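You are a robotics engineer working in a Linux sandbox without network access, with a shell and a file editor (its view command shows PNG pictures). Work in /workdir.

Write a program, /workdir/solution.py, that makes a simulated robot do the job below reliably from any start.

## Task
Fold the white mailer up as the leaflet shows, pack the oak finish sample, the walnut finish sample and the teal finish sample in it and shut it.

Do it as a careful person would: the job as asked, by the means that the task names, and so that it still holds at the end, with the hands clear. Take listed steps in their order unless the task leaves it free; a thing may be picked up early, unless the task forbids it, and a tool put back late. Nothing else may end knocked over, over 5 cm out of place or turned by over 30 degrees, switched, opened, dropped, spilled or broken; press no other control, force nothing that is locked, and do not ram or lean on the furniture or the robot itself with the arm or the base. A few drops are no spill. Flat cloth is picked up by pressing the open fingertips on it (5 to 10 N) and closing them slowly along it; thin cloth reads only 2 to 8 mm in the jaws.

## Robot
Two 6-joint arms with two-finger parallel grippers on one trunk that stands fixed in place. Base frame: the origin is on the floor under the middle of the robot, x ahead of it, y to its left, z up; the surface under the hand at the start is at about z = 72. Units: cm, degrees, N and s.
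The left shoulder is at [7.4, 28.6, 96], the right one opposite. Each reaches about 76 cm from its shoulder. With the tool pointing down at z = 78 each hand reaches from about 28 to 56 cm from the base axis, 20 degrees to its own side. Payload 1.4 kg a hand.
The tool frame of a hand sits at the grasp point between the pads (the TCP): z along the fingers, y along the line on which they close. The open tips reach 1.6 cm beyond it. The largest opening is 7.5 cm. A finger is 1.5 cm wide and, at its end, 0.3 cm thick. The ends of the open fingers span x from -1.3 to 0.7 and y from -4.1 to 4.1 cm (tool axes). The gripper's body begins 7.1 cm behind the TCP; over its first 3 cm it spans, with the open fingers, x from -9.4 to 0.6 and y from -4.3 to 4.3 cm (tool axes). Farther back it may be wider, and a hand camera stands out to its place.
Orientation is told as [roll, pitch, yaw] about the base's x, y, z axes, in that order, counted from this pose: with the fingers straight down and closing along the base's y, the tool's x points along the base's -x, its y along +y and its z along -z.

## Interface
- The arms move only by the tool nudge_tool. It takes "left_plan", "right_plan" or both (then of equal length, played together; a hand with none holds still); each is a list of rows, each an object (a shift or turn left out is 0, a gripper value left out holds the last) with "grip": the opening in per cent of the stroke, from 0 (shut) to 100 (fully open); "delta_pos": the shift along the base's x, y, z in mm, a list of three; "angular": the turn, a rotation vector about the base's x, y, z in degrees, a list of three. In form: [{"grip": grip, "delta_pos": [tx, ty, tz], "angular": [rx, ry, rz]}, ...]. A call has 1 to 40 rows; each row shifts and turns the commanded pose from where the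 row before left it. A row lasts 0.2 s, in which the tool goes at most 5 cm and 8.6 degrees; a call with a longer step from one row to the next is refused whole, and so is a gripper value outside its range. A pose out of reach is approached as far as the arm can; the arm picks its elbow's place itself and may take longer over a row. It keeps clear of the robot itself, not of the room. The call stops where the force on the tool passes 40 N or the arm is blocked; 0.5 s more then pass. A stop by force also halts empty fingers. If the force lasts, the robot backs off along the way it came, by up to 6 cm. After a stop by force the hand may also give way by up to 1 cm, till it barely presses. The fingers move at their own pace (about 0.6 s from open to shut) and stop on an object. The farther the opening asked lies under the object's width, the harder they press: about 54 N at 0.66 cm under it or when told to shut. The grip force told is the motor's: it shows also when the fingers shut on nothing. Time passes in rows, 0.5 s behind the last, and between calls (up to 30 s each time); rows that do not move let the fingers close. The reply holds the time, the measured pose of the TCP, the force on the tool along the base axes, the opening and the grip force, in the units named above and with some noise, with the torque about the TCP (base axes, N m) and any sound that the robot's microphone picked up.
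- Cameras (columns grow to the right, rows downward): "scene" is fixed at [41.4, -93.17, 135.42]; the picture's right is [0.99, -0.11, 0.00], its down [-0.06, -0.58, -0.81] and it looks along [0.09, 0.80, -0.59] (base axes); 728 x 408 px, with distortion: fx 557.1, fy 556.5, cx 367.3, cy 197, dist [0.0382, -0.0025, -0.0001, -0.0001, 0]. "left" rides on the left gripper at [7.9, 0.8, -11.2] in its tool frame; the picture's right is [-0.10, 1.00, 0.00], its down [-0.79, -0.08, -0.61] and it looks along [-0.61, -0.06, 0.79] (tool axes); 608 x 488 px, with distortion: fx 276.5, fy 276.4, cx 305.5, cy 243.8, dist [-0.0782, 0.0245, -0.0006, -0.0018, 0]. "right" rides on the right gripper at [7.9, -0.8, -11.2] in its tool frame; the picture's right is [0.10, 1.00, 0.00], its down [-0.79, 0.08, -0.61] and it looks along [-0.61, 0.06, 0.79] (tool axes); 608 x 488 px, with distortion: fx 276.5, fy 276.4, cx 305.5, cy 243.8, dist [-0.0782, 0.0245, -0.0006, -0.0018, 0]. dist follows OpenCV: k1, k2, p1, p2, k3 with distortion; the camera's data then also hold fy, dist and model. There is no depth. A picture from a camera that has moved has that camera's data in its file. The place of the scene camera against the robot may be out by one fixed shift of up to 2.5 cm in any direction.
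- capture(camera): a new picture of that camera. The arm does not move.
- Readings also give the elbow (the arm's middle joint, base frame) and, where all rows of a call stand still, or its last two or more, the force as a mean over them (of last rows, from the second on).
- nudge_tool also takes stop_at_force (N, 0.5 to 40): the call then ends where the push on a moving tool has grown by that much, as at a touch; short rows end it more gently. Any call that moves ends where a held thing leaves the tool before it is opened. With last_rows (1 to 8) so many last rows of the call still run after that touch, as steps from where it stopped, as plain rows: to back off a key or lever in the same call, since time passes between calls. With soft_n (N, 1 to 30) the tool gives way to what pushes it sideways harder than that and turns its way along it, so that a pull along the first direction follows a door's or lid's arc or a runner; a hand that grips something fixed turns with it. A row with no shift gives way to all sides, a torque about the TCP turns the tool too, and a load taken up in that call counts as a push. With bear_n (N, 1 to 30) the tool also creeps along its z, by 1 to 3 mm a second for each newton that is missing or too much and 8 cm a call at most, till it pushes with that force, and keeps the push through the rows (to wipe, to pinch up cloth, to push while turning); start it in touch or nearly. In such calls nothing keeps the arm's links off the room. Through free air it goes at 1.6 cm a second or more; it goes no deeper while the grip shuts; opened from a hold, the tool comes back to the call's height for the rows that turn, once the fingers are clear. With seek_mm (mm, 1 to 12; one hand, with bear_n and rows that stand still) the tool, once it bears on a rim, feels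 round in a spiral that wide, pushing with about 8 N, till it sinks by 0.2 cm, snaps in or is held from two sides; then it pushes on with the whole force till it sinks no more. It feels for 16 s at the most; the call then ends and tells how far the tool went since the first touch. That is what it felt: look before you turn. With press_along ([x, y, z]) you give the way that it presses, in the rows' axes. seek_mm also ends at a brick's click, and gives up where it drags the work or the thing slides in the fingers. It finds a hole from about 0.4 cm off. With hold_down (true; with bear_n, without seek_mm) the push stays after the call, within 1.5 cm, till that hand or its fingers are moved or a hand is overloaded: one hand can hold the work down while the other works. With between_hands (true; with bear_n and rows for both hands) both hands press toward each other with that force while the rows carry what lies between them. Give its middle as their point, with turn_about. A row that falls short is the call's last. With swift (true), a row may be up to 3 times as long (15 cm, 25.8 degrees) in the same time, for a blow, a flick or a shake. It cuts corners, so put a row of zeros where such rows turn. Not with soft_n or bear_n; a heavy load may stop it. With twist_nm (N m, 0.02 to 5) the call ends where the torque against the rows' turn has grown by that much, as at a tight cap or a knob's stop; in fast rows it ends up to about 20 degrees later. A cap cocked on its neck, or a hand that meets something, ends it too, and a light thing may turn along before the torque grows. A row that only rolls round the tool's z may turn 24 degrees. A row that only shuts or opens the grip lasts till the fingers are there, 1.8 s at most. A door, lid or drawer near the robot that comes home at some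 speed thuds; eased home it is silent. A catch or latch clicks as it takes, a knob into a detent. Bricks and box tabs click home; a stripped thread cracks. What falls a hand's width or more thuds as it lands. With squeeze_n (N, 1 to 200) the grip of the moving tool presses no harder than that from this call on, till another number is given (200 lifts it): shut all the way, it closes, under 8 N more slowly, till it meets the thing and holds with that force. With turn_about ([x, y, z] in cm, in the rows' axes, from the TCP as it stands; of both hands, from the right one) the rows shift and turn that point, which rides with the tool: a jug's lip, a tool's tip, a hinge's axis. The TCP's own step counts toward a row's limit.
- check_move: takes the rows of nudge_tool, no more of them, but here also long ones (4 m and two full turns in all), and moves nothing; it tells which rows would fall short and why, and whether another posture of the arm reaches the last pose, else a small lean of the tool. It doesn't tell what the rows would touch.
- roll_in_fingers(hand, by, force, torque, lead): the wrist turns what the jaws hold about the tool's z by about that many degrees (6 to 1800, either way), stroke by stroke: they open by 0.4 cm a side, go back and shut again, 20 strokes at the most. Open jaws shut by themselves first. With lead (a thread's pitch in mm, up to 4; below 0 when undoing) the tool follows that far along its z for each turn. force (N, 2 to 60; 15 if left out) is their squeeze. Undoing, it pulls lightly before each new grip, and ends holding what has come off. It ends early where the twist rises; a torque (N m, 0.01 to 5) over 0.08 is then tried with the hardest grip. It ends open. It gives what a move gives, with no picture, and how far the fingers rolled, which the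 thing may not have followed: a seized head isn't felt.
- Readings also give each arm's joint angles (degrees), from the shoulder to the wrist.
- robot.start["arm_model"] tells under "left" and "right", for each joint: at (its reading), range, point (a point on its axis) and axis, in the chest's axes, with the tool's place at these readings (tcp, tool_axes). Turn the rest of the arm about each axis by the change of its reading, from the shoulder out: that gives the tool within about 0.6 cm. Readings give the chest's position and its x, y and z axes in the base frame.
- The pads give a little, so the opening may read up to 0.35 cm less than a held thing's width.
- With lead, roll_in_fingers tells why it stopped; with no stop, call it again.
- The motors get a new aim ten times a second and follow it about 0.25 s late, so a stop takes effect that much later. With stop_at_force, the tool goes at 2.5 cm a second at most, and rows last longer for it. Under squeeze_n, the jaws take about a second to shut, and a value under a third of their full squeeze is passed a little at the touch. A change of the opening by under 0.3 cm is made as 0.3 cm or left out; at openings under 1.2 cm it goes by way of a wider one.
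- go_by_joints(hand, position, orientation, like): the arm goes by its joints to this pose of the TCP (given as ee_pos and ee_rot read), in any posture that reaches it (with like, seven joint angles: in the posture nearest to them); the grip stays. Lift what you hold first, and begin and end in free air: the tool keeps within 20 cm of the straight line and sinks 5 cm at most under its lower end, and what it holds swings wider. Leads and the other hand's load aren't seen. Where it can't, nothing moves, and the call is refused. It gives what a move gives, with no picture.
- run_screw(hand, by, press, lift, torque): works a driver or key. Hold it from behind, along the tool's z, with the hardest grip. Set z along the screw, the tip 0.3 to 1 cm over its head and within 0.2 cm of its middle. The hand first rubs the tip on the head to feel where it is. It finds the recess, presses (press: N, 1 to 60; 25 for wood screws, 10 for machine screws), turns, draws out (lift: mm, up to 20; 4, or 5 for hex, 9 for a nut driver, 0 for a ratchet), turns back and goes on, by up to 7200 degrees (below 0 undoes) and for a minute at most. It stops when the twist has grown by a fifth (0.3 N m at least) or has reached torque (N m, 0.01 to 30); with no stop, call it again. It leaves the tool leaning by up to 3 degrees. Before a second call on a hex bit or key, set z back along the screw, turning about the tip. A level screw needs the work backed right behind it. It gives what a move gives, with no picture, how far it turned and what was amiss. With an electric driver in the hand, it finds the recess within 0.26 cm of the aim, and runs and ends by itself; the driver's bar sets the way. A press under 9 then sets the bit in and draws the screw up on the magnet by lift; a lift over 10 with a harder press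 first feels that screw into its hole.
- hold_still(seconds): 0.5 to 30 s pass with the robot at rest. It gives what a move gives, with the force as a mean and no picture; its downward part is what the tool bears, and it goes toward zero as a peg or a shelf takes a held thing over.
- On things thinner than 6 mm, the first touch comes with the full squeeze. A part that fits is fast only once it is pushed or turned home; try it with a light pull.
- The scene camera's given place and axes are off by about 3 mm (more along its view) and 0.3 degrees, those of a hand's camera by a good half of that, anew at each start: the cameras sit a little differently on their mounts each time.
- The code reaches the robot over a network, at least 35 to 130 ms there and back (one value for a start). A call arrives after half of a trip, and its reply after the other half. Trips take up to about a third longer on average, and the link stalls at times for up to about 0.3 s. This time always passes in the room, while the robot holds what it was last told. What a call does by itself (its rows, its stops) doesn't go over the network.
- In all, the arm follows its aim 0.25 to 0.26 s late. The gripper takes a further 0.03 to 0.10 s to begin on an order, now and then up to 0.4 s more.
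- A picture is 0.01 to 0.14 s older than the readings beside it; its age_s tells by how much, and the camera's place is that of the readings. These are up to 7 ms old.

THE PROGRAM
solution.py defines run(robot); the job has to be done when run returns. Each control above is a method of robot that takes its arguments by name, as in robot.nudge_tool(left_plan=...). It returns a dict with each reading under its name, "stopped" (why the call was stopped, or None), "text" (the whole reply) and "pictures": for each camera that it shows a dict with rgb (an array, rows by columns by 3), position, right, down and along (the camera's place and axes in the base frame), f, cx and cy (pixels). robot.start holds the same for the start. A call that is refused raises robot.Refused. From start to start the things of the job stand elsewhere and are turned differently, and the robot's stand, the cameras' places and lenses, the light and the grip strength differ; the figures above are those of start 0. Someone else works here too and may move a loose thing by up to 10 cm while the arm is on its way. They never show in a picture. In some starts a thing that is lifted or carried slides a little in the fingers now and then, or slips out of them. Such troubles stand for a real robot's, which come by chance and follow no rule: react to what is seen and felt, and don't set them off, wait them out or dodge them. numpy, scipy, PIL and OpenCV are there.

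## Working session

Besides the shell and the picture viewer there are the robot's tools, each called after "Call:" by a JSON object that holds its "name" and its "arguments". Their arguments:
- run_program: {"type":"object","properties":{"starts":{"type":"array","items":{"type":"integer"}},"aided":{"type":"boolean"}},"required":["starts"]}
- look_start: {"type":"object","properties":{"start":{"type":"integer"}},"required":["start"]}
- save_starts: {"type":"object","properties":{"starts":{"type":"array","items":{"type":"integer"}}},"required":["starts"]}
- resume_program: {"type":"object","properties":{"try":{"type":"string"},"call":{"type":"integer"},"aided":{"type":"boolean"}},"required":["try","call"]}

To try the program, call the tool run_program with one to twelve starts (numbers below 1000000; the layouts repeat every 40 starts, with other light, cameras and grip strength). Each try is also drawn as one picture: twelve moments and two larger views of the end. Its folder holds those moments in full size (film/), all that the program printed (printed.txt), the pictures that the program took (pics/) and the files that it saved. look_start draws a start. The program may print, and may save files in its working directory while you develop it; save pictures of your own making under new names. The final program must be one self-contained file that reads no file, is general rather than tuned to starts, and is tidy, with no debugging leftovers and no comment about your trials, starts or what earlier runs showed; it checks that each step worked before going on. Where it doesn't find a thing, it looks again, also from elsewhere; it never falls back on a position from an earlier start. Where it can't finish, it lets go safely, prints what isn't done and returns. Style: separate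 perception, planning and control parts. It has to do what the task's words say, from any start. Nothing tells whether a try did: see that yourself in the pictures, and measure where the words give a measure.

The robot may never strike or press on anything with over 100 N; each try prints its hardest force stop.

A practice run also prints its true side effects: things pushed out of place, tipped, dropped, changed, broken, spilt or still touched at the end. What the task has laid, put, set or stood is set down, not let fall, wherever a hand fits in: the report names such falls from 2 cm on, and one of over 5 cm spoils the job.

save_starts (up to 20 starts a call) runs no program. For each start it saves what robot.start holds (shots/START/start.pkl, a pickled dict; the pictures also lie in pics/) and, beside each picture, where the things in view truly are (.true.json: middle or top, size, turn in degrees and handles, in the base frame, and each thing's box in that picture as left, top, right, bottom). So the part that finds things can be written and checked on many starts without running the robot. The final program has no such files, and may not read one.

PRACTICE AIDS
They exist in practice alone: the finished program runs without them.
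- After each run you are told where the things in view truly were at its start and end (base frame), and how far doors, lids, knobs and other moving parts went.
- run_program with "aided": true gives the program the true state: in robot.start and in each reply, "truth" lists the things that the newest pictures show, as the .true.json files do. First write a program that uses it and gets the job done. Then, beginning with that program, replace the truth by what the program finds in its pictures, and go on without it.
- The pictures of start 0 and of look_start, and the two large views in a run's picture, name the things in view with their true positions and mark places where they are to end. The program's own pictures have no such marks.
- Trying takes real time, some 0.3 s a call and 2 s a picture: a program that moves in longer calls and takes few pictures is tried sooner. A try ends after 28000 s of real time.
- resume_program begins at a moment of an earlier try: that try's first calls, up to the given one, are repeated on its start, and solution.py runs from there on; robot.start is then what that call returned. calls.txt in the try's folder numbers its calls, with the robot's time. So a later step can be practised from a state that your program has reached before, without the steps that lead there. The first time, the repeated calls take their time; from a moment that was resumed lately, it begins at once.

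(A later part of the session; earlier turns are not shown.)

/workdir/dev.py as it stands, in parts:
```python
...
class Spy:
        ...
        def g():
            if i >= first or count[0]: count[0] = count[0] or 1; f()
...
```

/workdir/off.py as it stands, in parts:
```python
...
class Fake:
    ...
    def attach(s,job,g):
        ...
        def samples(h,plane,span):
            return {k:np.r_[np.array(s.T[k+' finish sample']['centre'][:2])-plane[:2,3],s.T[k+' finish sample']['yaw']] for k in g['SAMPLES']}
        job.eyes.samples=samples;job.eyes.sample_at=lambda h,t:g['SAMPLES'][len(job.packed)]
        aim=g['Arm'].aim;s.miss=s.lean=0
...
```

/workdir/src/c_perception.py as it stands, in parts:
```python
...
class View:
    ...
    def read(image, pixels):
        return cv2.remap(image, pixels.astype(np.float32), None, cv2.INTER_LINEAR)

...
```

```bash
cd /workdir && sed -n 283,542p src/f_job.py
```

```text
        hands.move({LEFT: [push(a) for a in range(140, 75, -10)] + [tip_at(vec(13, 0, 8), leaning(45, 5, -90))]},
                   step=2.5)
        hands.move({RIGHT: [stop.shifted((-3, 0, 1.3)), self.front_view()]}, step=2.5, wait=1)
        self.folded({"back wall": 89, "left back ear": -18, "right back ear": -18}, 0.8, 3)
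        self.see(RIGHT, loose={"back wall": 6, "front wall": 3, "lid": 2, "left back ear": 7, "right back ear": 7})

    # ---- holding and carrying

    def hold_front_wall(self):
        """The left hand takes the front wall, turns the mailer to face the robot and holds it down."""
        hands, lean = self.hands, self.tracker.angles["front wall"] - 90
        hands.move({RIGHT: tip_at(vec(32, -24, 94), tilted(), 7.5)}, frame=WORLD)
        over_lid = [tip_at(vec(16, 0, 26), tilted(-80, 20, 25)), tip_at(vec(-2, 0, 26), tilted(-85, 0, 25))]
        hands.move({LEFT: over_lid * int(hands.tip(LEFT)[0] > 5) + [tip_at(vec(-7, 8, 17), tilted(-90, -6, 22), 5)]})
        upright = tip_at(vec(-5.65, 5, 3.7), tilted(-90, 0, 25))
        grip = upright.moved(about(front_wall_arc(5).centre, rot(Y, lean)))
        hands.move({LEFT: [grip.drawn_back(5).opened(5), grip.opened(5)]}, step=2.5)
        hands.move({LEFT: grip}, wait=3, squeeze_n=25)
        self.holder = LEFT
        points = np.vstack([footprint(self.tracker.angles), block((-2, 2), [-26.5], [0])])
        site = best_site(vec(39.5, 11), lambda xy: room(points, [(*xy, h) for h in (0, 15, 30)], self.board))
        self.carry(LEFT, upright, np.r_[site, 0])
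        hands.move({LEFT: upright.moved(about(front_wall_arc(5).centre, rot(Y, -1))).pressing(-12 * Z)}, step=1)
        self.folded({"front wall": 89}, 1, 4)
        self.see(RIGHT, [overview(RIGHT)], loose={"back wall": 6, "front wall": 3, "lid": 2})
        self.require_place(site)

    def stands_at(self, site):
        x, y, heading = self.tracker.place
        return np.linalg.norm(site - (x, y)) < 3 and abs(wrap(heading)) < 10

    def require_place(self, site):
        if not self.stands_at(site):
            raise Trouble("the mailer has slipped in the fingers")

    def straddle(self, s, grip):
        """Brings the open jaws down on both sides of a side wall."""
        astride, height = grip.opened(3.5), apply(grip.pose, TIP)[2]
        self.hands.move({s: [astride.drawn_back(2).shifted((-3, s * 4, 13 - height)),
                             astride.drawn_back(2).shifted((9 - height) * Z), astride]}, step=2.5)

    def hold_side_wall(self, s, grip):
        """Takes a locked side wall from above and holds the mailer down by it."""
        hands = self.hands
        self.straddle(s, grip)
        hands.move({s: grip}, wait=4, squeeze_n=30)
        hands.move({s: grip.pressing(-10 * Z)}, step=1, turn=3, wait=1)
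        self.holder = s
        self.folded({})
        self.see(-s, [overview(-s)], loose={"lid": 2})
        if hands.opening(s) < 0.5:
            raise Trouble(f"the fingers have missed the {NAME[s]} wall")

    def carry(self, s, grip, end):
        """Slides the mailer to another place by a wall that the hand holds."""
        start = self.tracker.place
        places = [start + (end - start) * vec(min(1, 1.5 * t), min(1, 1.5 * t), t) for t in np.linspace(0, 1, 13)]
        self.hands.move({s: [grip.pressing(-1.5 * Z).moved(on_table(place)) for place in places]},
                        step=1.5, turn=5, wait=2, frame=WORLD)
        self.tracker.expect(end, 0.5, 2)

    def let_go(self, s):
        """Takes the load off a hand that holds a wall, opens it and lifts it off."""
        hands = self.hands
        here = hands.stance(s)
        wide = here.opened(np.clip(hands.opening(s) + 2, 3, 7.5))
        hands.move({s: here}, step=1, turn=3, wait=1)
        hands.move({s: wide}, wait=2, squeeze_n=200)
        hands.move({s: wide.drawn_back(5).shifted(1.5 * Z)}, step=2.5)
        if self.holder == s:
            self.holder = None

    # ---- side walls

    def fold_ear(self, s, end, beyond):
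        """Swings an ear in beyond square; `end` is 1 for the back wall's, -1 for the front wall's."""
        hands, back = self.hands, end > 0
        name = f"{NAME[s]} {'back' if back else 'front'} ear"
        wall = self.tracker.angles["back wall" if back else "front wall"]
        arc = Arc(vec(end * (5.65 + 2.8 * cos_sin(wall)[0]), s * 9.49, 2.8), s * Y, -end * X)
        offset = 0.25 if back else 0.7

        def push(a, behind=offset):
            if back:
                attitude = leaning(57, s * ramp(a, (0, 45, 90, 140), (85, 92, 112, 132)), -s * 90)
                return tip_at(arc.point(a, ramp(a, (70, 150), (3.6, 4.5)), behind), attitude)
            return tip_at(arc.point(a, 4, behind), tilted(-s * 75, -10, s * 37))

        angle = self.tracker.angles[name]
        start = push(angle, 2.2)
        hands.move({s: [start.shifted((-2, s * 6, 6)), start.shifted((0, s * 4.5, 1.5)), start]})
        hands.swing(s, arc, angle, beyond, push, (1.2, 3), 25, behind=offset)
        hands.dwell(4)
        hands.move({s: [tip_at(arc.point(a, 4, 0.9), push(max(a, 90)).pose[:3, :3]) for a in (125, 100, 75, 60)]
                    + [tip_at(vec(0, s * 18, 9), push(90).pose[:3, :3])]}, step=2.5)
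        self.folded({name: 0.58 * beyond})

    def fold_ears(self, s):
        """An ear that rests short of square jams the side wall."""
        ears = {1: f"{NAME[s]} back ear", -1: f"{NAME[s]} front ear"}

        def due():
            return [end for end, ear in ears.items() if self.tracker.angles[ear] < 79]

        for beyond in (154, 159, 164):
            for end in due():
                self.fold_ear(s, end, beyond)
            self.see(s, [overview(s)], loose={"back wall": 2 if self.locked else 8, ears[1]: 10, ears[-1]: 10,
                                              "front wall": 2, "lid": 2, f"{NAME[s]} wing": 3})
            if not due():
                return
        raise Trouble(f"the {ears[due()[0]]} does not stay folded")

    def square_walls(self):
        """The first side wall only locks while the front and the back wall both stand all but square."""
        hands, goal = self.hands, SQUARE
        for _ in range(3):
            front = about(front_wall_arc(5).centre, rot(Y, SQUARE - self.tracker.angles["front wall"]))
            hands.move({LEFT: hands.aimed(LEFT).moved(front)}, step=0.5, turn=2)
            self.clear_wing(RIGHT)
            self.nudge_back_wall(goal)
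            self.folded({"front wall": SQUARE, "back wall": SQUARE})
            self.see(RIGHT, [overview(RIGHT)], loose={"back wall": 5, "front wall": 2, "lid": 1, "right wing": 2})
            short = SQUARE - self.tracker.angles["back wall"]
            if abs(short) < 2.2:
                return
            goal += np.clip(short, -4, 4)

    def nudge_back_wall(self, goal):
        """Pushes the back wall upright by the top of the lid; the crease's friction keeps it there."""
        hands, arc, corner = self.hands, back_wall_arc(-6.8), vec(0.65, 0, 1.6)

        def push(a):
            return spot_at(corner, arc.point(a, 20.5, 0.15), leaning(55, -84, 90))

        start = push(min(self.tracker.angles["back wall"], goal) - 6)
        hands.move({RIGHT: [tip_at(vec(3, -18, 20), leaning(48, -95, 90)), start.shifted(-7 * Y), start]})
        hands.move({RIGHT: push(goal - 2.5)}, step=1, wait=1)
        short = goal - arc.polar(apply(hands.tool(RIGHT), corner), 0.15)[0]
        hands.move({RIGHT: push(goal - 2.5 + short)}, step=0.3, wait=1)
        hands.move({RIGHT: [push(goal - 5), push(goal - 5).shifted(-7 * Y), tip_at(vec(0, -18, 20), tilted(0, 0, -35))]},
                   step=2.5)

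    def roll_side_wall(self, s):
        """Raises the side flap, rolls it over the ears and pinches it down inside."""
        hands, out = self.hands, s * Y
        arc, crown = Arc(vec(0, s * 9.83, 0.15), out, Z), Arc(vec(0, s * 9.5, 6.65), Z, -out)
        held = hands.aimed(-s)
        tilt, load = (12, 2) if self.locked else (15, -1)
        raised = held.moved(about(-9.83 * out, rot(X, s * tilt))).pressing(-load * Z)
        low = tilted(0, 0, s * 42)

        def under(a):
            attitude = tilted(0, -ramp(a, (30, 90), (0, 26)), s * ramp(a, (8, 50, 90), (42, 48, 30)))
            return tip_at(arc.point(a, ramp(a, (8, 60), (11.2, 10.8)), 0.4), attitude)

        hands.move({s: [tip_at(vec(0, s * 26, 9), tilted(0, 0, s * 38)), tip_at(vec(0, s * 25.5, 3), low)]})
        hands.move({-s: [held.pressing(-2 * Z), raised], s: tip_at(vec(0, s * 25.5, 0.8), low)}, step=1.5, turn=3, wait=1)
        hands.move({s: tip_at(vec(0, s * 21, 0.8), low)}, step=2)
        hands.move({-s: [held.pressing(-2 * Z), held]}, step=1.2, turn=3, wait=1)
        hands.move({s: [under(a) for a in range(10, 91, 10)]}, step=2.5)
        for a, opening, force in ((20, 3, 2), (45, 5, 3), (70, 6.5, 3), (95, 6.5, 3)):
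            target = tip_at(crown.point(a, 4.3, 0.4), tilted(0, -32, s * ramp(a, (0, 80), (30, 0))), opening, -out)
            hands.move({s: target.pressing(force * crown.normal(a))}, step=1.5)
        for y, z, opening, force in ((5.6, 5, 5.5, 3), (6.3, 3.6, 4.3, 3), (6.7, 2.2, 3.7, 4), (6.9, 1.1, 3.5, 4)):
            target = tip_at(vec(0.3, s * y, z), tilted(0, -33, 0), opening, -out)
            hands.move({s: target.pressing(1.5 * out - force * Z)}, step=1)
        self.folded({f"{NAME[s]} {name}": angle for name, angle in (
            ("outer wall", 90), ("wall top", 80), ("inner wall", 99), ("front ear", 90), ("back ear", 90))})
        self.pinch_wall(s, tip_at(vec(0.3, s * 9.4, 1.3), tilted(0, -33, 0)))

    def pinch_wall(self, s, pinch):
        """A hard pinch drives the inner wall's tabs over their slots; eased, it lets them drop in."""
        hands = self.hands
        for _ in range(5):
            hands.move({s: pinch}, step=1, wait=4, squeeze_n=200)
            if hands.opening(s) < 1.1:
                break
            hands.move({s: pinch.opened(hands.opening(s) + 1)}, wait=1)
        hands.move({s: pinch}, wait=4, squeeze_n=4)
        hands.move({s: [pinch.opened(1.5)] * 3 + [palm(s, 1.5, 8.3)]}, step=1, turn=4, wait=1)

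    def press_home(self, s):
        """Presses on the side wall's top till its tabs have clicked into the base."""
        hands = self.hands
        for forces in ((8, 16), (12, 22), (12, 22)):
            for force in forces:
                hands.move({s: palm(s, 0).pressing(-force * Z)}, step=0.7, turn=3, wait=3, squeeze_n=4)
            hands.move({s: palm(s, 0).pressing(-4 * Z)}, step=1, turn=3, wait=1)
            if hands.clicks >= 2:
                self.locked.add(s)
                self.folded({"front wall": 90, "back wall": 90})
                return
            pinch = tip_at(vec(0.3, s * 9.4, 1.3), tilted(0, -33, 0))
            hands.move({s: [palm(s, 2.4, 8.3), pinch.opened(2.4)]}, step=1, turn=4, wait=1)
            self.pinch_wall(s, pinch)
        raise Trouble(f"the {NAME[s]} wall does not click home")

    def clear_wing(self, s):
        """Pushes a wing that leans forward out of the side flap's way."""
        angles, poke = self.tracker.angles, tip_at(vec(2.5, s * 13, 12.3), leaning(42, s * 125, -s * 90))
        if angles[f"{NAME[s]} wing"] + angles["back wall"] + angles["lid"] > 91:
            self.hands.move({s: [poke.shifted((-3, s * 3, 2)), poke]})
            self.hands.move({s: poke.shifted(3.2 * X).pressing(1.5 * X)}, step=1.5, wait=1)
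            self.hands.move({s: [poke, poke.shifted((-2, s * 6, 0))]}, step=2)
            self.folded({"back wall": 89 if self.locked else 80})

    def lock_wall(self, s):
        """Rolls a side wall over and locks it. The right hand is left holding the mailer by its right wall."""
        hands = self.hands
        if self.tracker.angles[f"{NAME[s]} outer wall"] < 80:
            hands.clicks = 0
            self.roll_side_wall(s)
        else:
            self.straddle(s, palm(s, 0, 8.3))
        self.press_home(s)
        if s == RIGHT:
            grip = hands.stance(s).opened(0)
            hands.move({s: grip}, step=1, turn=3, wait=3, squeeze_n=30)
            hands.move({s: grip.pressing(-12 * Z)}, step=0.8, turn=3, wait=1)
        self.let_go(LEFT)
        self.holder = RIGHT
        self.see(LEFT, [overview(LEFT)], loose={"lid": 2, "left wing": 3})

    def move_to_middle(self):
        """The right hand takes the mailer to where both arms reach it well, and holds it there."""
        hands = self.hands
        if not self.holder:
            self.hold_side_wall(RIGHT, palm(RIGHT, 0, 7.6))
        grip = hands.aimed(RIGHT).pressing(0)
        low = np.vstack([footprint(self.tracker.angles), block((-6, 6), [-12], [0])])
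        edges, grips = outline(self.tracker.angles), [self.grips(name) for name in SAMPLES if name not in self.packed]

        def room_at(xy):
            points = apply(on_table((*xy, 0)), edges)
            return min([room(low, [(*xy, 0)], self.board)]
                       + [hand_room(best_grip(ways, points), points) - 0.9 for ways in grips if ways])

        self.site = site = best_site(vec(41.5, 7), room_at)
        if not self.stands_at(site):
            self.carry(RIGHT, grip, np.r_[site, 0])
            hands.move({RIGHT: grip.pressing(-12 * Z)}, step=0.8, turn=3, wait=1)
            self.folded({}, 1, 3)
            self.see(LEFT, [overview(LEFT)], loose={"lid": 2, "left wing": 3})
            self.require_place(site)

    def keep_in_place(self):
        """Takes the open mailer back to its place if it has been moved."""
        if not self.stands_at(self.site) and self.tracker.angles["right wing"] < 30:
            self.move_to_middle()
            self.ready_to_pack()

    # ---- lid flaps

    def fold_wing(self, s):
        wing = f"{NAME[s]} wing"
        for _ in range(3):
            if self.tracker.angles[wing] < 82:
                self.swing_wing(s)
                self.folded({wing: 90})
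```

```bash
cd /workdir && cat src/e_plan.py src/g_run.py dev.py build.py
```

```text
# ---------------------------------------------------------------- planning

ramp = np.interp
ATTEMPTS = 4
AJAR = [{"lid": lid, "tuck": tuck} for lid, tuck in ((82, 95), (70, 100), (52, 57), (32, 60))]
SQUARE = 88.3      # angle of the front and the back wall that leaves a side wall most room


class Arc(namedtuple("Arc", "centre out up")):
    """The circle on which a flap turns: it points along `out` when flat, along `up` at 90 degrees."""

    def along(self, angle):
        c, s = cos_sin(angle)
        return c * self.out + s * self.up

    def normal(self, angle):
        return self.along(angle + 90)

    def point(self, angle, radius, behind=0):
        return self.centre + radius * self.along(angle) - behind * self.normal(angle)

    def polar(self, point, behind=0):
        out, up = (point - self.centre) @ self.out, (point - self.centre) @ self.up
        radius = np.hypot(out, up)
        return wrap(np.degrees(np.arctan2(up, out) + behind / radius) - 100) + 100, radius


LID = Arc(vec(5.65, 0, 6.65), Z, -X)


def front_wall_arc(y):
    return Arc(vec(-5.65, y, 0.15), -X, Z)


def back_wall_arc(y):
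    return Arc(vec(5.65, y, 0.15), X, Z)


def outline(angles):
    """Points along the edges of all panels."""
    poses = panel_poses(angles)
    return np.vstack([apply(poses[name], panel.rim[::6, :3]) for name, panel in PANELS.items()])


def footprint(angles):
    """Points of the mailer's outline that are low enough to meet the sample board."""
    points = outline(angles)
    return points[points[:, 2] < 3.5]


def room(points, places, samples):
    """Least distance between points of the mailer, at any of these places, and the sample board."""
    points = np.vstack([apply(on_table(place), points) for place in places])
    gaps = [np.linalg.norm(np.maximum(abs(apply(inverse(on_table(sample)), points))[:, :2] - SAMPLE[:2] / 2, 0),
                           axis=1).min() for sample in samples]
    return min(gaps) - 2.4


def best_site(wish, room_at):
    """The spot nearest to `wish` that leaves room enough."""
    spots = [vec(x, y) for x in np.arange(-3, 3.1, 1.5) for y in np.arange(0, 26, 1.0)]
    spots.sort(key=lambda spot: np.hypot(1.5 * spot[0], spot[1]))
    return next((wish + spot for spot in spots if room_at(wish + spot) > 1), None)


def plan_stroke(place, goal, samples):
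    """Where one two-handed stroke should take the flat blank on its way to `goal`."""
    points = footprint({name: 0 for name in PANELS})
    rest = wrap(goal[2] - place[2] + 60) - 60
    heading = place[2] + rest / np.ceil(abs(rest) / 66 + 1e-6)
    if abs(place[0] - goal[0]) < 6.5 and abs(place[1] - goal[1] - 4) < 13:
        site = best_site(goal[:2], lambda xy: room(points, np.linspace(place, (*xy, heading), 8)[1:], samples))
        if site is not None and site[1] < max(place[1], goal[1]) + 12:
            return np.r_[site, heading]
    site = best_site(goal[:2], lambda xy: room(points, np.linspace((*xy, place[2]), (*xy, heading), 6), samples))
    return np.r_[goal[:2] if site is None else site, place[2]]


Grip = namedtuple("Grip", "site draw")
SAMPLE_GRIP = tip_at(vec(0, 0, 0.65), tilted(0, -35, 0), 7.4)


def sample_grips(arm, error, sample, height):
    """The ways in which an arm can take a sample by its long sides, the best first: the frame
    of the grip, and the shift by which the sample has first to be drawn nearer."""
    heading = wrap(sample[2] - 45, 180) + 45
    across = rot(Z, heading) @ Y
    way = across * np.sign(across[:2] @ (arm.points[0, :2] - sample[:2]))
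    grips = []
    for distance in (0, 4, 7, 10, 13):
        for yaw in (heading, heading - 180):
            site = pose(p=distance * way + height * Z) @ on_table((*sample[:2], yaw))
            goal = site @ SAMPLE_GRIP.pose
            if arm.reach(pose(p=-(0.3 + 0.15 * distance) * way) @ goal, arm.zero, error) is not None:
                grips.append(Grip(site, distance * way))
    return grips


def hand_room(grip, points):
    """Least distance between the hand, with its camera, and these points."""
    local = apply(inverse(grip.site @ SAMPLE_GRIP.pose), points)
    return min(np.linalg.norm(local - np.clip(local, low, high), axis=1).min() for low, high in (
        ((-6.5, -5, -6.3), (0.7, 5, 1.6)), ((-9.6, -5, -28), (0.7, 5, -6.3)), ((0, -3, -14), (10, 3, -9.5))))


def best_grip(grips, points):
    if not grips:
        raise Trouble("a sample lies out of reach")
    return max(grips, key=lambda grip: min(hand_room(grip, points), 2))


def doubts(angles, locked):
    """After a mishap: the creases to measure anew, and other ways in which the mailer may be folded."""
    if len(locked) == 2:
        return {"lid": 8, "tuck": 7}, AJAR + [{"lid": 0}, {"lid": 90, "tuck": 90}]
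    if min(angles["front wall"], angles["back wall"]) < 45:
        shapes = ((0, 0, 0), (12, 0, 0), (0, 63, 10), (0, 63, 83), (0, 80, 83))
        return ({"base": 5, "back wall": 8, "front wall": 7, "lid": 3},
                [dict(zip(("base", "back wall", "front wall"), shape)) for shape in shapes])
    side = NAME[LEFT if locked else RIGHT]
    flap = [f"{side} {part}" for part in ("outer wall", "wall top", "inner wall")]
    loose = {"back wall": 8, "front wall": 7, "lid": 3, **dict.fromkeys([*flap, f"{side} front ear", f"{side} back ear"], 7)}
    return loose, [dict(zip(flap, curl)) for curl in ((0, 0, 0), (45, 0, 0), (45, 15, 25), (50, 45, 62), (90, 80, 99))]


def level_hand(s, swing, lean=65):
    """Lying nearly level, from the side and by `swing` from the front."""
    return rot(Z, s * swing) @ tilted(0, 0, s * lean)


def palm(s, opening, height=7.4):
    """Astride a side wall and leaning to the front, so that the gripper's body bears on its top."""
    return spot_at(vec(0.6, 0, -7.1), vec(-3.8, s * 9.35, height), tilted(0, -47, 0), opening)


def at_front(x, z, y=-1.5, lean=55):
    """The right fingertips before the front wall."""
    return tip_at(vec(x, y, z), leaning(lean, -116, -95))


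def on_tuck(lid, fold, radius, behind=0.15, torques=(0, 0)):
    """The right fingertips on the tuck flap, bearing these torques on the lid's crease and the flap's."""
    flap = Arc(LID.point(lid, 11), LID.along(lid), LID.normal(lid))
    point = flap.point(fold, radius, behind)
    levers = [np.cross(-Y, point - arc.centre) for arc in (LID, flap)]
    return at_front(point[0], point[2]).pressing(np.linalg.solve([*levers, Y], [*torques, 0]))


BESIDE = tip_at(vec(-2, -17, 9.5), tilted(30, -27, -12))
PACKING_VIEW = tip_at(vec(-5, 17, 17), tilted(-28, -3, 16), 7.5)
PARKED = at_front(-8, 9, -16)
PROP = tip_at(vec(10.15, -2.5, 0), tilted(-90, 0, 22), 4.5)


def overview(s):
    return tip_at(vec(-7, s * 12, 19), tilted(-s * 15, -3, s * 10), 7.5)




def attempt(job, stage):
    """Works at a stage till it is done; returns what stood in the way if it can't be."""
    for setbacks in range(ATTEMPTS):
        try:
            if setbacks:
                job.recover()
            if not (setbacks and stage.done()):
                for step in stage.steps:
                    step()
            return None
        except Trouble as error:
            trouble = error
    return trouble


def run(robot):
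    job = Job(robot)
    stages = job.stages()
    for stage in stages:
        trouble = attempt(job, stage)
        if trouble:
            job.withdraw()
            print(f"Stopped, as {trouble}. Not done: {', '.join(left.text for left in (stage, *stages))}.")
            return
    print("The mailer is folded, packed and shut.")


# ================= development harness (not part of the final program)
import base64, inspect, pickle, time, traceback, zlib
np.set_printoptions(precision=1, suppress=True, linewidth=200)
_final_run = run


class Spy:
    def __init__(s, robot):
        s._r = robot; s.start = robot.start; s.Refused = robot.Refused; s.calls = 0; s.now = {}; s.T = {}; s.t = robot.start.get('t', 0)
        s.note(robot.start); s.shown = {}; s.heard = ''
    def note(s, r):
        s.t = r.get('t', s.t); s.now = {t['name']: t for t in r.get('truth', [])}; s.T.update(s.now)
    def __getattr__(s, k):
        def f(**kw):
            r = getattr(s._r, k)(**kw); s.calls += 1; s.note(r); s.last = r; s.heard += r.get('text', '') + '\n'; return r
        return f
    def angles(s):
        o = {}
        for n, t in s.now.items():
            if 'now' in t: o[n.replace('white mailer ', '').replace('lid wing', 'wing').replace('tuck flap', 'tuck')] = t['now']
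        return o
    def changes(s):
        o = []
        for n, a in sorted(s.angles().items()):
            if abs(a - s.shown.get(n, 0)) >= 1.5: s.shown[n] = a; o.append('%s=%.0f' % (short(n), a))
        return ' '.join(o)
    def place(s):
        m = s.now.get('white mailer')
        if not m: return None
        a = m['yaw']; v = [wrap(np.degrees(np.arctan2(t['axis'][1], t['axis'][0])) - a, 90) for t in s.now.values() if 'axis' in t and abs(t['axis'][2]) < .03]
        v = [x for x in v if abs(x) < .7]
        return np.r_[m['centre'][:2], wrap(a + 90 + (np.mean(v) if v else 0))]


def short(n): return n if ' ' not in n else ''.join(w[0] for w in n.split())
def log(*a): print(' '.join(' '.join(str(x) for x in a).split()).replace('[ ', '[').replace(' ]', ']'), file=open('log.txt', 'a'))
def caller():
    for f in inspect.stack(0)[2:]:
        if isinstance(f.frame.f_locals.get('self'), Job) or f.function.startswith('x_'): return '%s:%d' % (f.function[:12], f.lineno)
def planar(T): return np.r_[T[:2, 3], np.degrees(np.arctan2(T[1, 0], T[0, 0]))]


def run(robot):
    spy = Spy(robot); job = Job(spy); H, E = job.hands, job.eyes; D = dict(G=None, pics=[], ck=[]); first = 0; t0 = time.process_time()
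    def true_place():
        p = spy.place()
        return None if p is None or D['G'] is None else planar(D['G'] @ on_table(p))
    def box_error(always=False):
        p = true_place()
        if p is None: return ''
        e = planar(inverse(H.frame) @ on_table(p)); t = spy.now['white mailer']['tilt']; d = e - D.get('e', 0 * e)
        if not always and np.hypot(d[0], d[1]) < .25 and abs(d[2]) < 1: return ' tilt%d' % t if t > 1 else ''
        D['e'] = e
        return 'B%s' % e + (' tilt%d' % t if t > 1 else '')
    move = H.move
    def logged_move(paths, *a, **kw):
        spy.heard = ''
        try: move(paths, *a, **kw)
        finally:
            o = []
            for s in paths:
                e = H.frame[:3, :3].T @ (H.tip(s, WORLD) - apply(H.target[s].pose, TIP))
                o.append('%s%s%s%s%s' % (NAME[s][0].upper(), H.tip(s), 'l%.0f' % np.degrees(np.arccos(-H.tool(s)[2, 2])) if LEAN else '', 'e%s' % e if np.linalg.norm(e) > .55 else '', ' o%.1f' % H.opening(s) if H.opening(s) > .05 else ''))
            x = {l for l in spy.heard.split('\n') if any(k in l for k in ('heard', 'short by', 'stopped', 'left the')) and not l.startswith(('stops so', 'stopped: None'))}
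            D['ck'].append(pickle.loads(pickle.dumps(dict(state(), step=None))))
            log('%.0f#%d' % (spy.t, spy.calls), caller(), *o, spy.changes(), box_error(), *[l[:150] for l in x])
    H.move = logged_move
    picture = E.picture
    def logged_picture(s):
        tr = job.tracker; o = picture(s); p = spy.last['pictures'].get(NAME[s])
        if p: D['pics'].append(dict(s=s, pic=dict(p, rgb=None), png=cv2.imencode('.png', np.asarray(p['rgb']))[1], joints=o[1], state=tr.state.copy(), cov=tr.covariance.copy(), angles=dict(tr.angles), truth=dict(spy.now), true_place=true_place(),
                               true_angles=dict(spy.shown, **spy.angles()), tools={h: (H.tool(h, WORLD), H.opening(h)) for h in NAME}, where=caller(), t=spy.t))
        return o
    E.picture = logged_picture
    look = E.look
    def logged_look(s, loose=None, *a, **kw):
        if FAKE: return True
        fit = look(s, loose, *a, **kw); tr = job.tracker; A = spy.angles(); D['pics'][-1].update(loose=loose, args=(a, kw))
        log('  LOOK', len(D['pics']) - 1, NAME[s], 'share %.2f score %d' % (fit.share(), fit.score) if fit else 'FAILED', tr.place, box_error(True),
            *['%s %.0f/%s' % (short(n), tr.angles[n], '%.0f' % A[n] if n in A else '?') for n in dict.fromkeys([*(loose or ()), *[n for n in A if abs(A[n] - tr.angles[n]) > 8]])])
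        if CHEAT and true_place() is not None:
            tr.angles.update(A); e = true_place() - tr.place
            if np.hypot(e[0], e[1]) > .6 or abs(wrap(e[2])) > 2.5: log('  CHEAT'); tr.state[:3] += np.r_[e[:2], wrap(e[2])]
            return fit or True
        return fit
    E.look = logged_look
    samples = E.samples
    def logged_samples(s, plane, span):
        o = samples(s, plane, span); D['pics'][-1].update(plane=plane, span=span); log('  SAMPLES', len(D['pics']) - 1, *['%s%s' % (k[0], v) for k, v in o.items()]); return o
    if not FAKE: E.samples = logged_samples
    sample_at = E.sample_at
    def logged_at(s, top):
        o = sample_at(s, top); D['pics'][-1].update(top=top); log('  SAMPLE_AT', len(D['pics']) - 1, o); return o
    if not FAKE: E.sample_at = logged_at
    def state(): return dict(tr={k: v for k, v in job.tracker.__dict__.items() if k not in ('arms', 'expect')}, hands={k: v for k, v in H.__dict__.items() if k in ('command', 'grip', 'clicks')}, target={s: tuple(t) for s, t in H.target.items()},
                             job={k: v for k, v in job.__dict__.items() if k not in ('tracker', 'hands', 'eyes', 'stages', 'recover', 'origin')}, G=D['G'], calls=spy.calls, shown=spy.shown, reply={k: v for k, v in H.reply.items() if k not in ('pictures', 'truth', 'arm_model')}, model=MODEL or {k: robot.start[k] for k in ('arm_model', 'chest position')})
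    if RESUME:
        st = RESUME; job.tracker.__dict__.update(st['tr'] | dict(arms=job.tracker.arms)); H.__dict__.update(st['hands']); H.target = {s: Target(*t) for s, t in st['target'].items()}
        job.__dict__.update(st['job']); job.board = job.board or list(job.samples.values()); job.site = job.tracker.place[:2] if job.site is None else job.site; job.tracker.angles.setdefault('base', 0.); D['G'] = st['G']; spy.calls = st['calls']; spy.shown = st['shown']; first = st['step'] or 0; H.reply = st['reply']
    stages = job.stages(); count = [0]; index = iter(range(99))
    def wrapped(i, text, step):
        def f():
            if i == 1 and D['G'] is None and spy.place() is not None: D['G'] = H.frame @ inverse(on_table(spy.place()))
            if not any(c['step'] == i for c in D['ck']): D['ck'].append(pickle.loads(pickle.dumps(dict(state(), step=i))))
            log('==', i, text, 'call', spy.calls); D['i'] = i
            if i >= LAST: raise KeyboardInterrupt
            try: step()
            except Trouble as e: log('!! TROUBLE', e); raise
        return f
    def skipped(i, f):
        def g():
            if i >= first or count[0]: count[0] = count[0] or 1; f()
        return g
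    def dress(step): i = next(index); return skipped(i, wrapped(i, getattr(step, 'func', step).__name__ + str(getattr(step, 'args', '')), step))
    job.stages = lambda: (st._replace(steps=[dress(x) for x in st.steps]) for st in stages)
    recover = job.recover
    def logged_recover():
        log('== %d RECOVER call %d' % (D['i'], spy.calls)); count[0] += 1
        if count[0] > MAXREC + 1: raise KeyboardInterrupt
        try: recover()
        except Trouble as e: log('!! TROUBLE', e); raise
    job.recover = logged_recover
    real = Job; globals()['Job'] = type('J', (), dict(__new__=lambda c, r: job)); globals()['caller'].__globals__['Job0'] = real
    try:
        if FAKE: robot.attach(job, globals())
        if EXPERIMENT: EXPERIMENT(job, spy)
        else: _final_run(robot)
    except KeyboardInterrupt: pass
    except Trouble as e: log('!! TROUBLE', e)
    except Exception: log(traceback.format_exc()); print(traceback.format_exc()[-500:])
    finally:
        log('END t %.0f cpu %.0f' % (spy.t, time.process_time() - t0), *['%s=%.0f' % (short(n), a) for n, a in spy.shown.items()])
        pickle.dump(D['pics'], open('pics.pkl', 'wb')); pickle.dump(D['ck'], open('ck.pkl', 'wb'))


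def caller():
    f = inspect.currentframe().f_back.f_back
    while f:
        if type(f.f_locals.get('self')).__name__ == 'Job' and f.f_code.co_name not in ('see', '<lambda>') or f.f_code.co_name.startswith('x_'): return '%s:%d' % (f.f_code.co_name[:9], f.f_lineno)
        f = f.f_back


LEAN = True; FAKE = False; CHEAT = False; RESUME = None; MODEL = None; LAST = 99; MAXREC = 2; EXPERIMENT = None
"""build.py [final] [cheat] [last=N] [resume=RUN_START:STEP] [x=file]"""
import sys,glob,pickle,base64,zlib
A=dict((a.split('=')+[1])[:2] for a in sys.argv[1:])
s=''.join(open(f).read() for f in sorted(glob.glob('/workdir/src/[a-z]_*.py')))
if 'final' not in A:
    s+=open('/workdir/dev.py').read()
    if 'cheat' in A: s+='CHEAT = True\n'
    if 'last' in A: s+=f"LAST = {A['last']}\n"
    if 'rec' in A: s+=f"MAXREC = {A['rec']}\n"
    if 'x' in A: s+=open('/workdir/'+A['x']+'.py').read()
    if 'resume' in A:
        r,k=A['resume'].split(':');r=r.split('_');d=glob.glob(f'/workdir/runs/{int(r[0]):03d}_start'+(r[1] if len(r)>1 else '*'))[0]
        ck=[c for c in pickle.load(open(d+'/ck.pkl','rb')) if (c['calls']==int(k[1:]) if k[0]=='c' else c['step']==int(k))][0]
        if 'step' in A: ck['step']=int(A['step'])
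        s+="RESUME = pickle.loads(zlib.decompress(base64.b64decode(%r)))\nMODEL = RESUME['model']\n"%base64.b64encode(zlib.compress(pickle.dumps(ck)))
        s+='''def _init(self, start):
    self.arms = {s: Arm(MODEL['arm_model'][name], np.array(MODEL['chest position'], float)) for s, name in NAME.items()}
    self.__dict__.update(RESUME['tr'] | dict(arms=self.arms))
Tracker.__init__ = _init
_hinit = Hands.__init__
def _hands(self, robot, tracker):
    robot.start = dict(robot.start, **RESUME['reply']); _hinit(self, robot, tracker)
Hands.__init__ = _hands
'''
        print('resume',d.split('/')[-1],'call',ck['calls'])
open('/workdir/solution.py','w').write(s);compile(s,'s','exec')
```

```bash
cd /workdir && cat src/d_control.py src/a_geometry.py
```

```text
# ---------------------------------------------------------------- control

DOWN = np.diag([-1.0, 1, -1])


def tilted(yaw=0, to_x=0, to_y=0):
    """Fingers down and turned by `yaw`; the wrist then leans toward +x and +y."""
    return turned(vec(-to_y, to_x, 0)) @ rot(Z, yaw) @ DOWN


def leaning(angle, way, yaw):
    """The wrist leans by `angle` toward the compass direction `way`, from which `yaw` counts."""
    c, s = cos_sin(way)
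    return tilted(way + yaw, angle * c, angle * s)


class Target(namedtuple("Target", "pose opening force point")):
    """Where a tool should truly be, how far open, and with what force it presses on `point`."""

    def moved(self, T):
        return Target(T @ self.pose, self.opening, T[:3, :3] @ self.force, apply(T, self.point))

    def shifted(self, shift):
        return self.moved(pose(p=shift))

    def drawn_back(self, distance):
        return self.shifted(-distance * self.pose[:3, 2])

    def pressing(self, force):
        return self._replace(force=force + np.zeros(3))

    def opened(self, opening):
        return self._replace(opening=opening)


def spot_at(spot, point, attitude, opening=0):
    """Target that puts a spot of the tool at `point`."""
    return Target(pose(attitude, point - attitude @ spot), opening, np.zeros(3), np.array(point, float))


def tip_at(point, attitude, opening=0, finger=(0, 0, 0)):
    """Target that puts the fingertips at `point`, or the one that lies toward `finger`."""
    return spot_at(TIP + np.sign(attitude[:, 1] @ finger) * opening / 2 * Y, point, attitude, opening)


class Hands:
    """Moves the tools to true poses, given in the mailer's frame unless another is named."""

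    def __init__(self, robot, tracker):
        self.robot, self.tracker, self.reply = robot, tracker, robot.start
        self.command = {s: self.read_pose(s) for s in NAME}
        self.grip = {s: self.opening(s) for s in NAME}
        self.target = {s: self.stance(s, WORLD) for s in NAME}
        self.clicks = 0

    @property
    def frame(self):
        return on_table(self.tracker.place)

    def read_pose(self, s):
        turn = Rotation.from_euler("xyz", self.reply[f"{NAME[s]}_ee_rot"], degrees=True)
        return pose(turn.as_matrix() @ DOWN, self.reply[f"{NAME[s]}_ee_pos"])

    def read_joints(self, s):
        return np.array(self.reply[f"{NAME[s]}_joint angles"], float)[Arm.JOINTS]

    def opening(self, s):
        return self.reply[f"{NAME[s]}_opening"]

    def flex(self, s):
        """How far the load bends each joint behind its motor."""
        arm, joints = self.tracker.arms[s], self.read_joints(s)
        return -arm.FLEX * arm.STIFFNESS * np.radians(arm.solve(self.command[s], joints) - joints)

    def tool(self, s, frame=None):
        """Where the tool truly is."""
        arm, joints = self.tracker.arms[s], self.read_joints(s)
        true = arm.true_tool(joints + arm.sag(joints) + self.flex(s), self.tracker.error(s))
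        return inverse(self.frame if frame is None else frame) @ true

    def tip(self, s, frame=None):
        return apply(self.tool(s, frame), TIP)

    def stance(self, s, frame=None):
        """A target at which the tool stays where it is, without a load."""
        tool = self.tool(s, frame)
        return Target(tool, self.grip[s], np.zeros(3), tool[:3, 3])

    def aimed(self, s):
        """The tool's last target."""
        return self.target[s].moved(inverse(self.frame))

    def move(self, paths, step=3.5, turn=8, wait=0, frame=None, **options):
        """Plays a target or a list of them for each hand, at most `step` cm and `turn` degrees a row."""
        frame = self.frame if frame is None else frame
        paths = {s: [target.moved(frame) for target in (path if isinstance(path, list) else [path])]
                 for s, path in paths.items()}
        self.target.update({s: path[-1] for s, path in paths.items()})
        for _ in range(3):
            if self.play(self.rows(paths, step, turn, wait), options):
                return
            paths = {s: [target] for s, target in self.target.items()}
        raise Trouble("a move was cut short again and again")

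    def rows(self, paths, step, turn, wait):
        rows, joints = {s: [] for s in paths}, {s: self.read_joints(s) for s in paths}
        for i in range(max(map(len, paths.values()))):
            legs = {}
            for s, path in paths.items():
                goal, opening, force, point = path[min(i, len(path) - 1)]
                command, joints[s] = self.tracker.arms[s].aim(goal, force, point, joints[s], self.tracker.error(s))
                legs[s] = (command[:3, 3] - self.command[s][:3, 3],
                           turn_vector(command[:3, :3] @ self.command[s][:3, :3].T), self.grip[s], opening)
                self.command[s], self.grip[s] = command, opening
            count = int(np.ceil(max(max(np.linalg.norm(shift) / step, np.linalg.norm(spin) / turn, 1)
                                    for shift, spin, _, _ in legs.values())))
            for s, (shift, spin, before, after) in legs.items():
                notches = max(1, min(count, int(abs(after - before) / 0.4)))
                grips = before + (after - before) * np.ceil(np.arange(1, count + 1) * notches / count) / notches
                rows[s] += [{"delta_pos": (shift * 10 / count).tolist(), "angular": (spin / count).tolist(),
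                             "grip": float(np.clip(grip / 0.075, 0, 100))} for grip in grips]
        return {s: plan + [{"delta_pos": [0, 0, 0]}] * wait for s, plan in rows.items()}

    def play(self, rows, options):
        """Returns False if the call ended only because something left the jaws."""
        for first in range(0, max(map(len, rows.values())), 40):
            plans = {f"{NAME[s]}_plan": plan[first:first + 40] for s, plan in rows.items()}
            self.reply = self.robot.nudge_tool(**plans, **options)
            text, stopped = self.reply["text"], self.reply["stopped"]
            self.clicks += text.count("click")
            if stopped or "short by" in text:
                for s in NAME if stopped else rows:
                    self.command[s] = self.read_pose(s)
                if "left the tool" in text:
                    return False
                raise Trouble(stopped or "a pose was out of reach")
        return True

    def settle(self, s):
        """At rest in free air a tool reads its command, but for friction; a stop leaves the command uncertain."""
        read, command = self.read_pose(s), self.command[s]
        shift, turn = (read - command)[:3, 3], turn_vector(read[:3, :3] @ command[:3, :3].T)
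        self.command[s] = pose(turned(turn - 0.7 * np.clip(turn, -0.7, 0.7)) @ command[:3, :3],
                               command[:3, 3] + shift - 0.7 * np.clip(shift, -0.3, 0.3))

    def dwell(self, seconds):
        self.reply = self.robot.hold_still(seconds=seconds)

    def unwind(self, s, target):
        """Goes to a target by the joints' own way, which never crosses the end of a range."""
        arm, error = self.tracker.arms[s], self.tracker.error(s)
        goal = target.moved(self.frame)
        end = arm.aim(goal.pose, goal.force, goal.point, arm.zero, error)[1]
        tools = [arm.true_tool(joints, error) for joints in np.linspace(self.read_joints(s), end, 6)[1:-1]]
        self.move({s: [Target(T, goal.opening, goal.force, T[:3, 3]) for T in tools] + [goal]}, frame=WORLD, wait=1)

    def press(self, s, target, force):
        """Comes down gently on a spot and bears on it."""
        self.move({s: [target.shifted(6 * Z), target.shifted(1.5 * Z)]})
        self.move({s: [target, target.pressing(-force * Z)]}, step=0.7)

    def swing(self, s, arc, start, end, target_at, forces, stride, behind=0.4, step=1.5):
        """Pushes a flap round its crease, with a force between `forces` that follows how far
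        the fingertip has got. Returns the angle reached."""
        angle, force, outward = start, forces[0], 0
        for _ in range(16):
            goal = min(angle + stride, end)
            push = force * arc.normal((angle + goal) / 2)
            self.move({s: target_at(goal).shifted(outward * arc.along(goal)).pressing(push)}, step=step)
            reached, radius = arc.polar(self.tip(s), behind)
            stalled = force >= forces[1] and reached < angle + 2
            force = np.clip(force + 1.2 * np.radians(goal - reached) * radius, 0, forces[1])
            outward = np.clip(outward + 0.6 * (arc.polar(target_at(reached).point)[1] - radius), -1.5, 1.5)
            angle = reached
            if angle >= end - 3 or stalled:
                break
        return angle


class Eyes:
    """Takes pictures with the hand cameras and keeps the tracker up to date."""

    def __init__(self, robot, tracker, hands):
        self.robot, self.tracker, self.hands = robot, tracker, hands

    def picture(self, s):
        """A view without the hands in it, the arm's joints and the camera's pose."""
        view = View(self.robot.capture(camera=NAME[s])["pictures"][NAME[s]])
        joints = self.tracker.joints_of(s, view, self.hands.read_joints(s)) + self.hands.flex(s)
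        camera = self.tracker.camera(s, joints, self.tracker.error(s))
        for hand in NAME:
            tool = self.hands.tool(hand, camera)
            for shape in hand_shapes(self.hands.opening(hand)):
                view.hide(apply(tool, shape))
        return view, joints, camera

    def look(self, s, loose=None, others=(), shift=12, turn=30):
        """Finds the mailer near where it is thought to be, else within `shift` and `turn`.
        `loose` gives the spreads of the creases to be measured; one with a wide spread may stand
        anywhere. `others` are sets of angles that it may have in place of those expected."""
        tracker, loose = self.tracker, loose or {}
        view, joints, camera = self.picture(s)

        def better(best, place, angles, margin):
            fit = tracker.fit(s, view, joints, place, angles, loose)
            return fit if fit and (not best or fit.score > best.score + 5 + margin * abs(best.score)) else best

        best, guesses = None, [{**tracker.angles, **other} for other in ({}, *others)]
        for angles in guesses:
            best = better(best, tracker.place, angles, 0)
        covariance = tracker.covariance.copy()
        if not best or best.share() < 0.72:
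            tracker.expect(tracker.place, shift, turn)
            for angles in guesses:
                for place in tracker.search(view, camera, angles, shift, turn)[:3]:
                    best = better(best, place, angles, 0.15)
        for name in [name for name in loose if loose[name] >= 8 and best]:
            angle = tracker.scan(view, best.base, best.angles, name, range(-18 * name.endswith("ear"), 97, 3))
            if abs(angle - best.angles[name]) > 4:
                best = better(best, best.state[:3], {**best.angles, name: angle}, 0.12)
        tracker.covariance = covariance
        if not best or best.share() < 0.6 or best.score < 25:
            return None
        tracker.accept(best)
        return best

    def samples(self, s, plane, span):
        """The samples whose tops lie in a plane of the robot's frame."""
        view, _, camera = self.picture(s)
        return find_samples(view, inverse(camera) @ plane, span)

    def sample_at(self, s, top):
        """Which sample has its top face at this pose of the robot's frame, if any."""
        view, _, camera = self.picture(s)
        return sample_at(view, inverse(camera) @ top)


"""Fold the white mailer, pack the three finish samples in it and shut it.

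Parts: geometry, models (mailer, arm), perception, control, plan.
Units: cm, degrees, N. The mailer's frame lies on the table under the middle of its
base, with x toward the lid, y to the left and z up.
"""
from collections import Counter, namedtuple
from contextlib import suppress
from functools import partial

import cv2
import numpy as np
from scipy.spatial.transform import Rotation

X, Y, Z = np.eye(3)
WORLD = np.eye(4)
TABLE = 72.0
LEFT, RIGHT = 1, -1
NAME = {LEFT: "left", RIGHT: "right"}


class Trouble(Exception):
    """A step did not work out."""


# ---------------------------------------------------------------- geometry

def vec(*values):
    return np.array(values, float)


def unit(v):
    return np.asarray(v, float) / np.linalg.norm(v)


def cos_sin(angle):
    return np.cos(np.radians(angle)), np.sin(np.radians(angle))


def rot(axis, angle):
    """Rotation matrix about a unit axis."""
    c, s = cos_sin(angle)
    x, y, z = axis
    k = np.array([[0, -z, y], [z, 0, -x], [-y, x, 0]])
    return np.eye(3) + s * k + (1 - c) * k @ k


def turned(vector):
    """Rotation matrix of a rotation vector."""
    angle = np.linalg.norm(vector)
    return rot(vector / angle, angle) if angle > 1e-9 else np.eye(3)


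def turn_vector(R):
    return Rotation.from_matrix(R).as_rotvec(degrees=True)


def pose(R=np.eye(3), p=(0, 0, 0)):
    T = np.eye(4)
    T[:3, :3], T[:3, 3] = R, p
    return T


def about(point, R):
    return pose(R, point - R @ point)


def inverse(T):
    return pose(T[:3, :3].T, -T[:3, :3].T @ T[:3, 3])


def apply(T, points):
    return np.asarray(points, float) @ T[:3, :3].T + T[:3, 3]


def small_move(v):
    """Pose of three shifts and a rotation vector."""
    return pose(turned(v[3:6]), v[:3])


def on_table(place):
    """Pose of (x, y, heading) on the table."""
    return pose(rot(Z, place[2]), (place[0], place[1], TABLE))


def wrap(angle, period=360):
    return (angle + period / 2) % period - period / 2
```

```bash
cd /workdir && python - <<'E'
s=open('off.py').read()
s=s.replace("""            return {k:np.r_[np.array(s.T[k+' finish sample']['centre'][:2])-plane[:2,3],s.T[k+' finish sample']['yaw']] for k in g['SAMPLES']}
        job.eyes.samples=samples;job.eyes.sample_at=lambda h,t:g['SAMPLES'][len(job.packed)]""",
"""            return {k:(job.samples[k] if k in job.samples else np.r_[s.T[k+' finish sample']['centre'][:2],s.T[k+' finish sample']['yaw']])-np.r_[plane[:2,3],0] for k in g['SAMPLES']}
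        def at(h,t):
            return sys._getframe(1).f_locals['name']
        job.eyes.samples=samples;job.eyes.sample_at=at""")
open('off.py','w').write(s)
E
(python off.py 36 > /tmp/o36.txt 2>&1; cp /tmp/log.txt /tmp/log36.txt) ; cat /tmp/o36.txt | cut -c1-200 | tail -40; grep -n -A12 "TROUBLE\|Traceback" /tmp/log36.txt | cut -c1-200 | head -40
```

```text
!! survey:1049 plat 1.2 x11 l[ 17  13 100  64  82  17] r[39 29 78 67 83 39] [41.  8. 14.]
!! stand_bac:1147 arms 2.2 rail f1 r[45 76 35 31 73 70] [41. 11. 80.]
!! fold_fron:1205 arms 1.6 f2 f1 r[35 55 88  4 69 62] [41. 12. 80.]
!! fold_fron:1207 arms 2.1 f2 f1 r[ 37  41  65  66  83 -23] [41. 12. 80.]
!! fold_ear:1339 arms 2.5 root root r[ 44  38 114  -7  71 -25] [40. 11.  0.]
!! roll_side:1411 arms 2.2 root f1 r[ 50  39  97  22 113  45] [40. 11.  0.]
!! roll_side:1414 arms 2.5 root root r[ 50  41  98  18 114  45] [40. 11.  0.]
   fold_ear:1338 lean6 
   close_in:1624 lean6 
   close_in:1624 lean3 
The mailer is folded, packed and shut.
time 558
```

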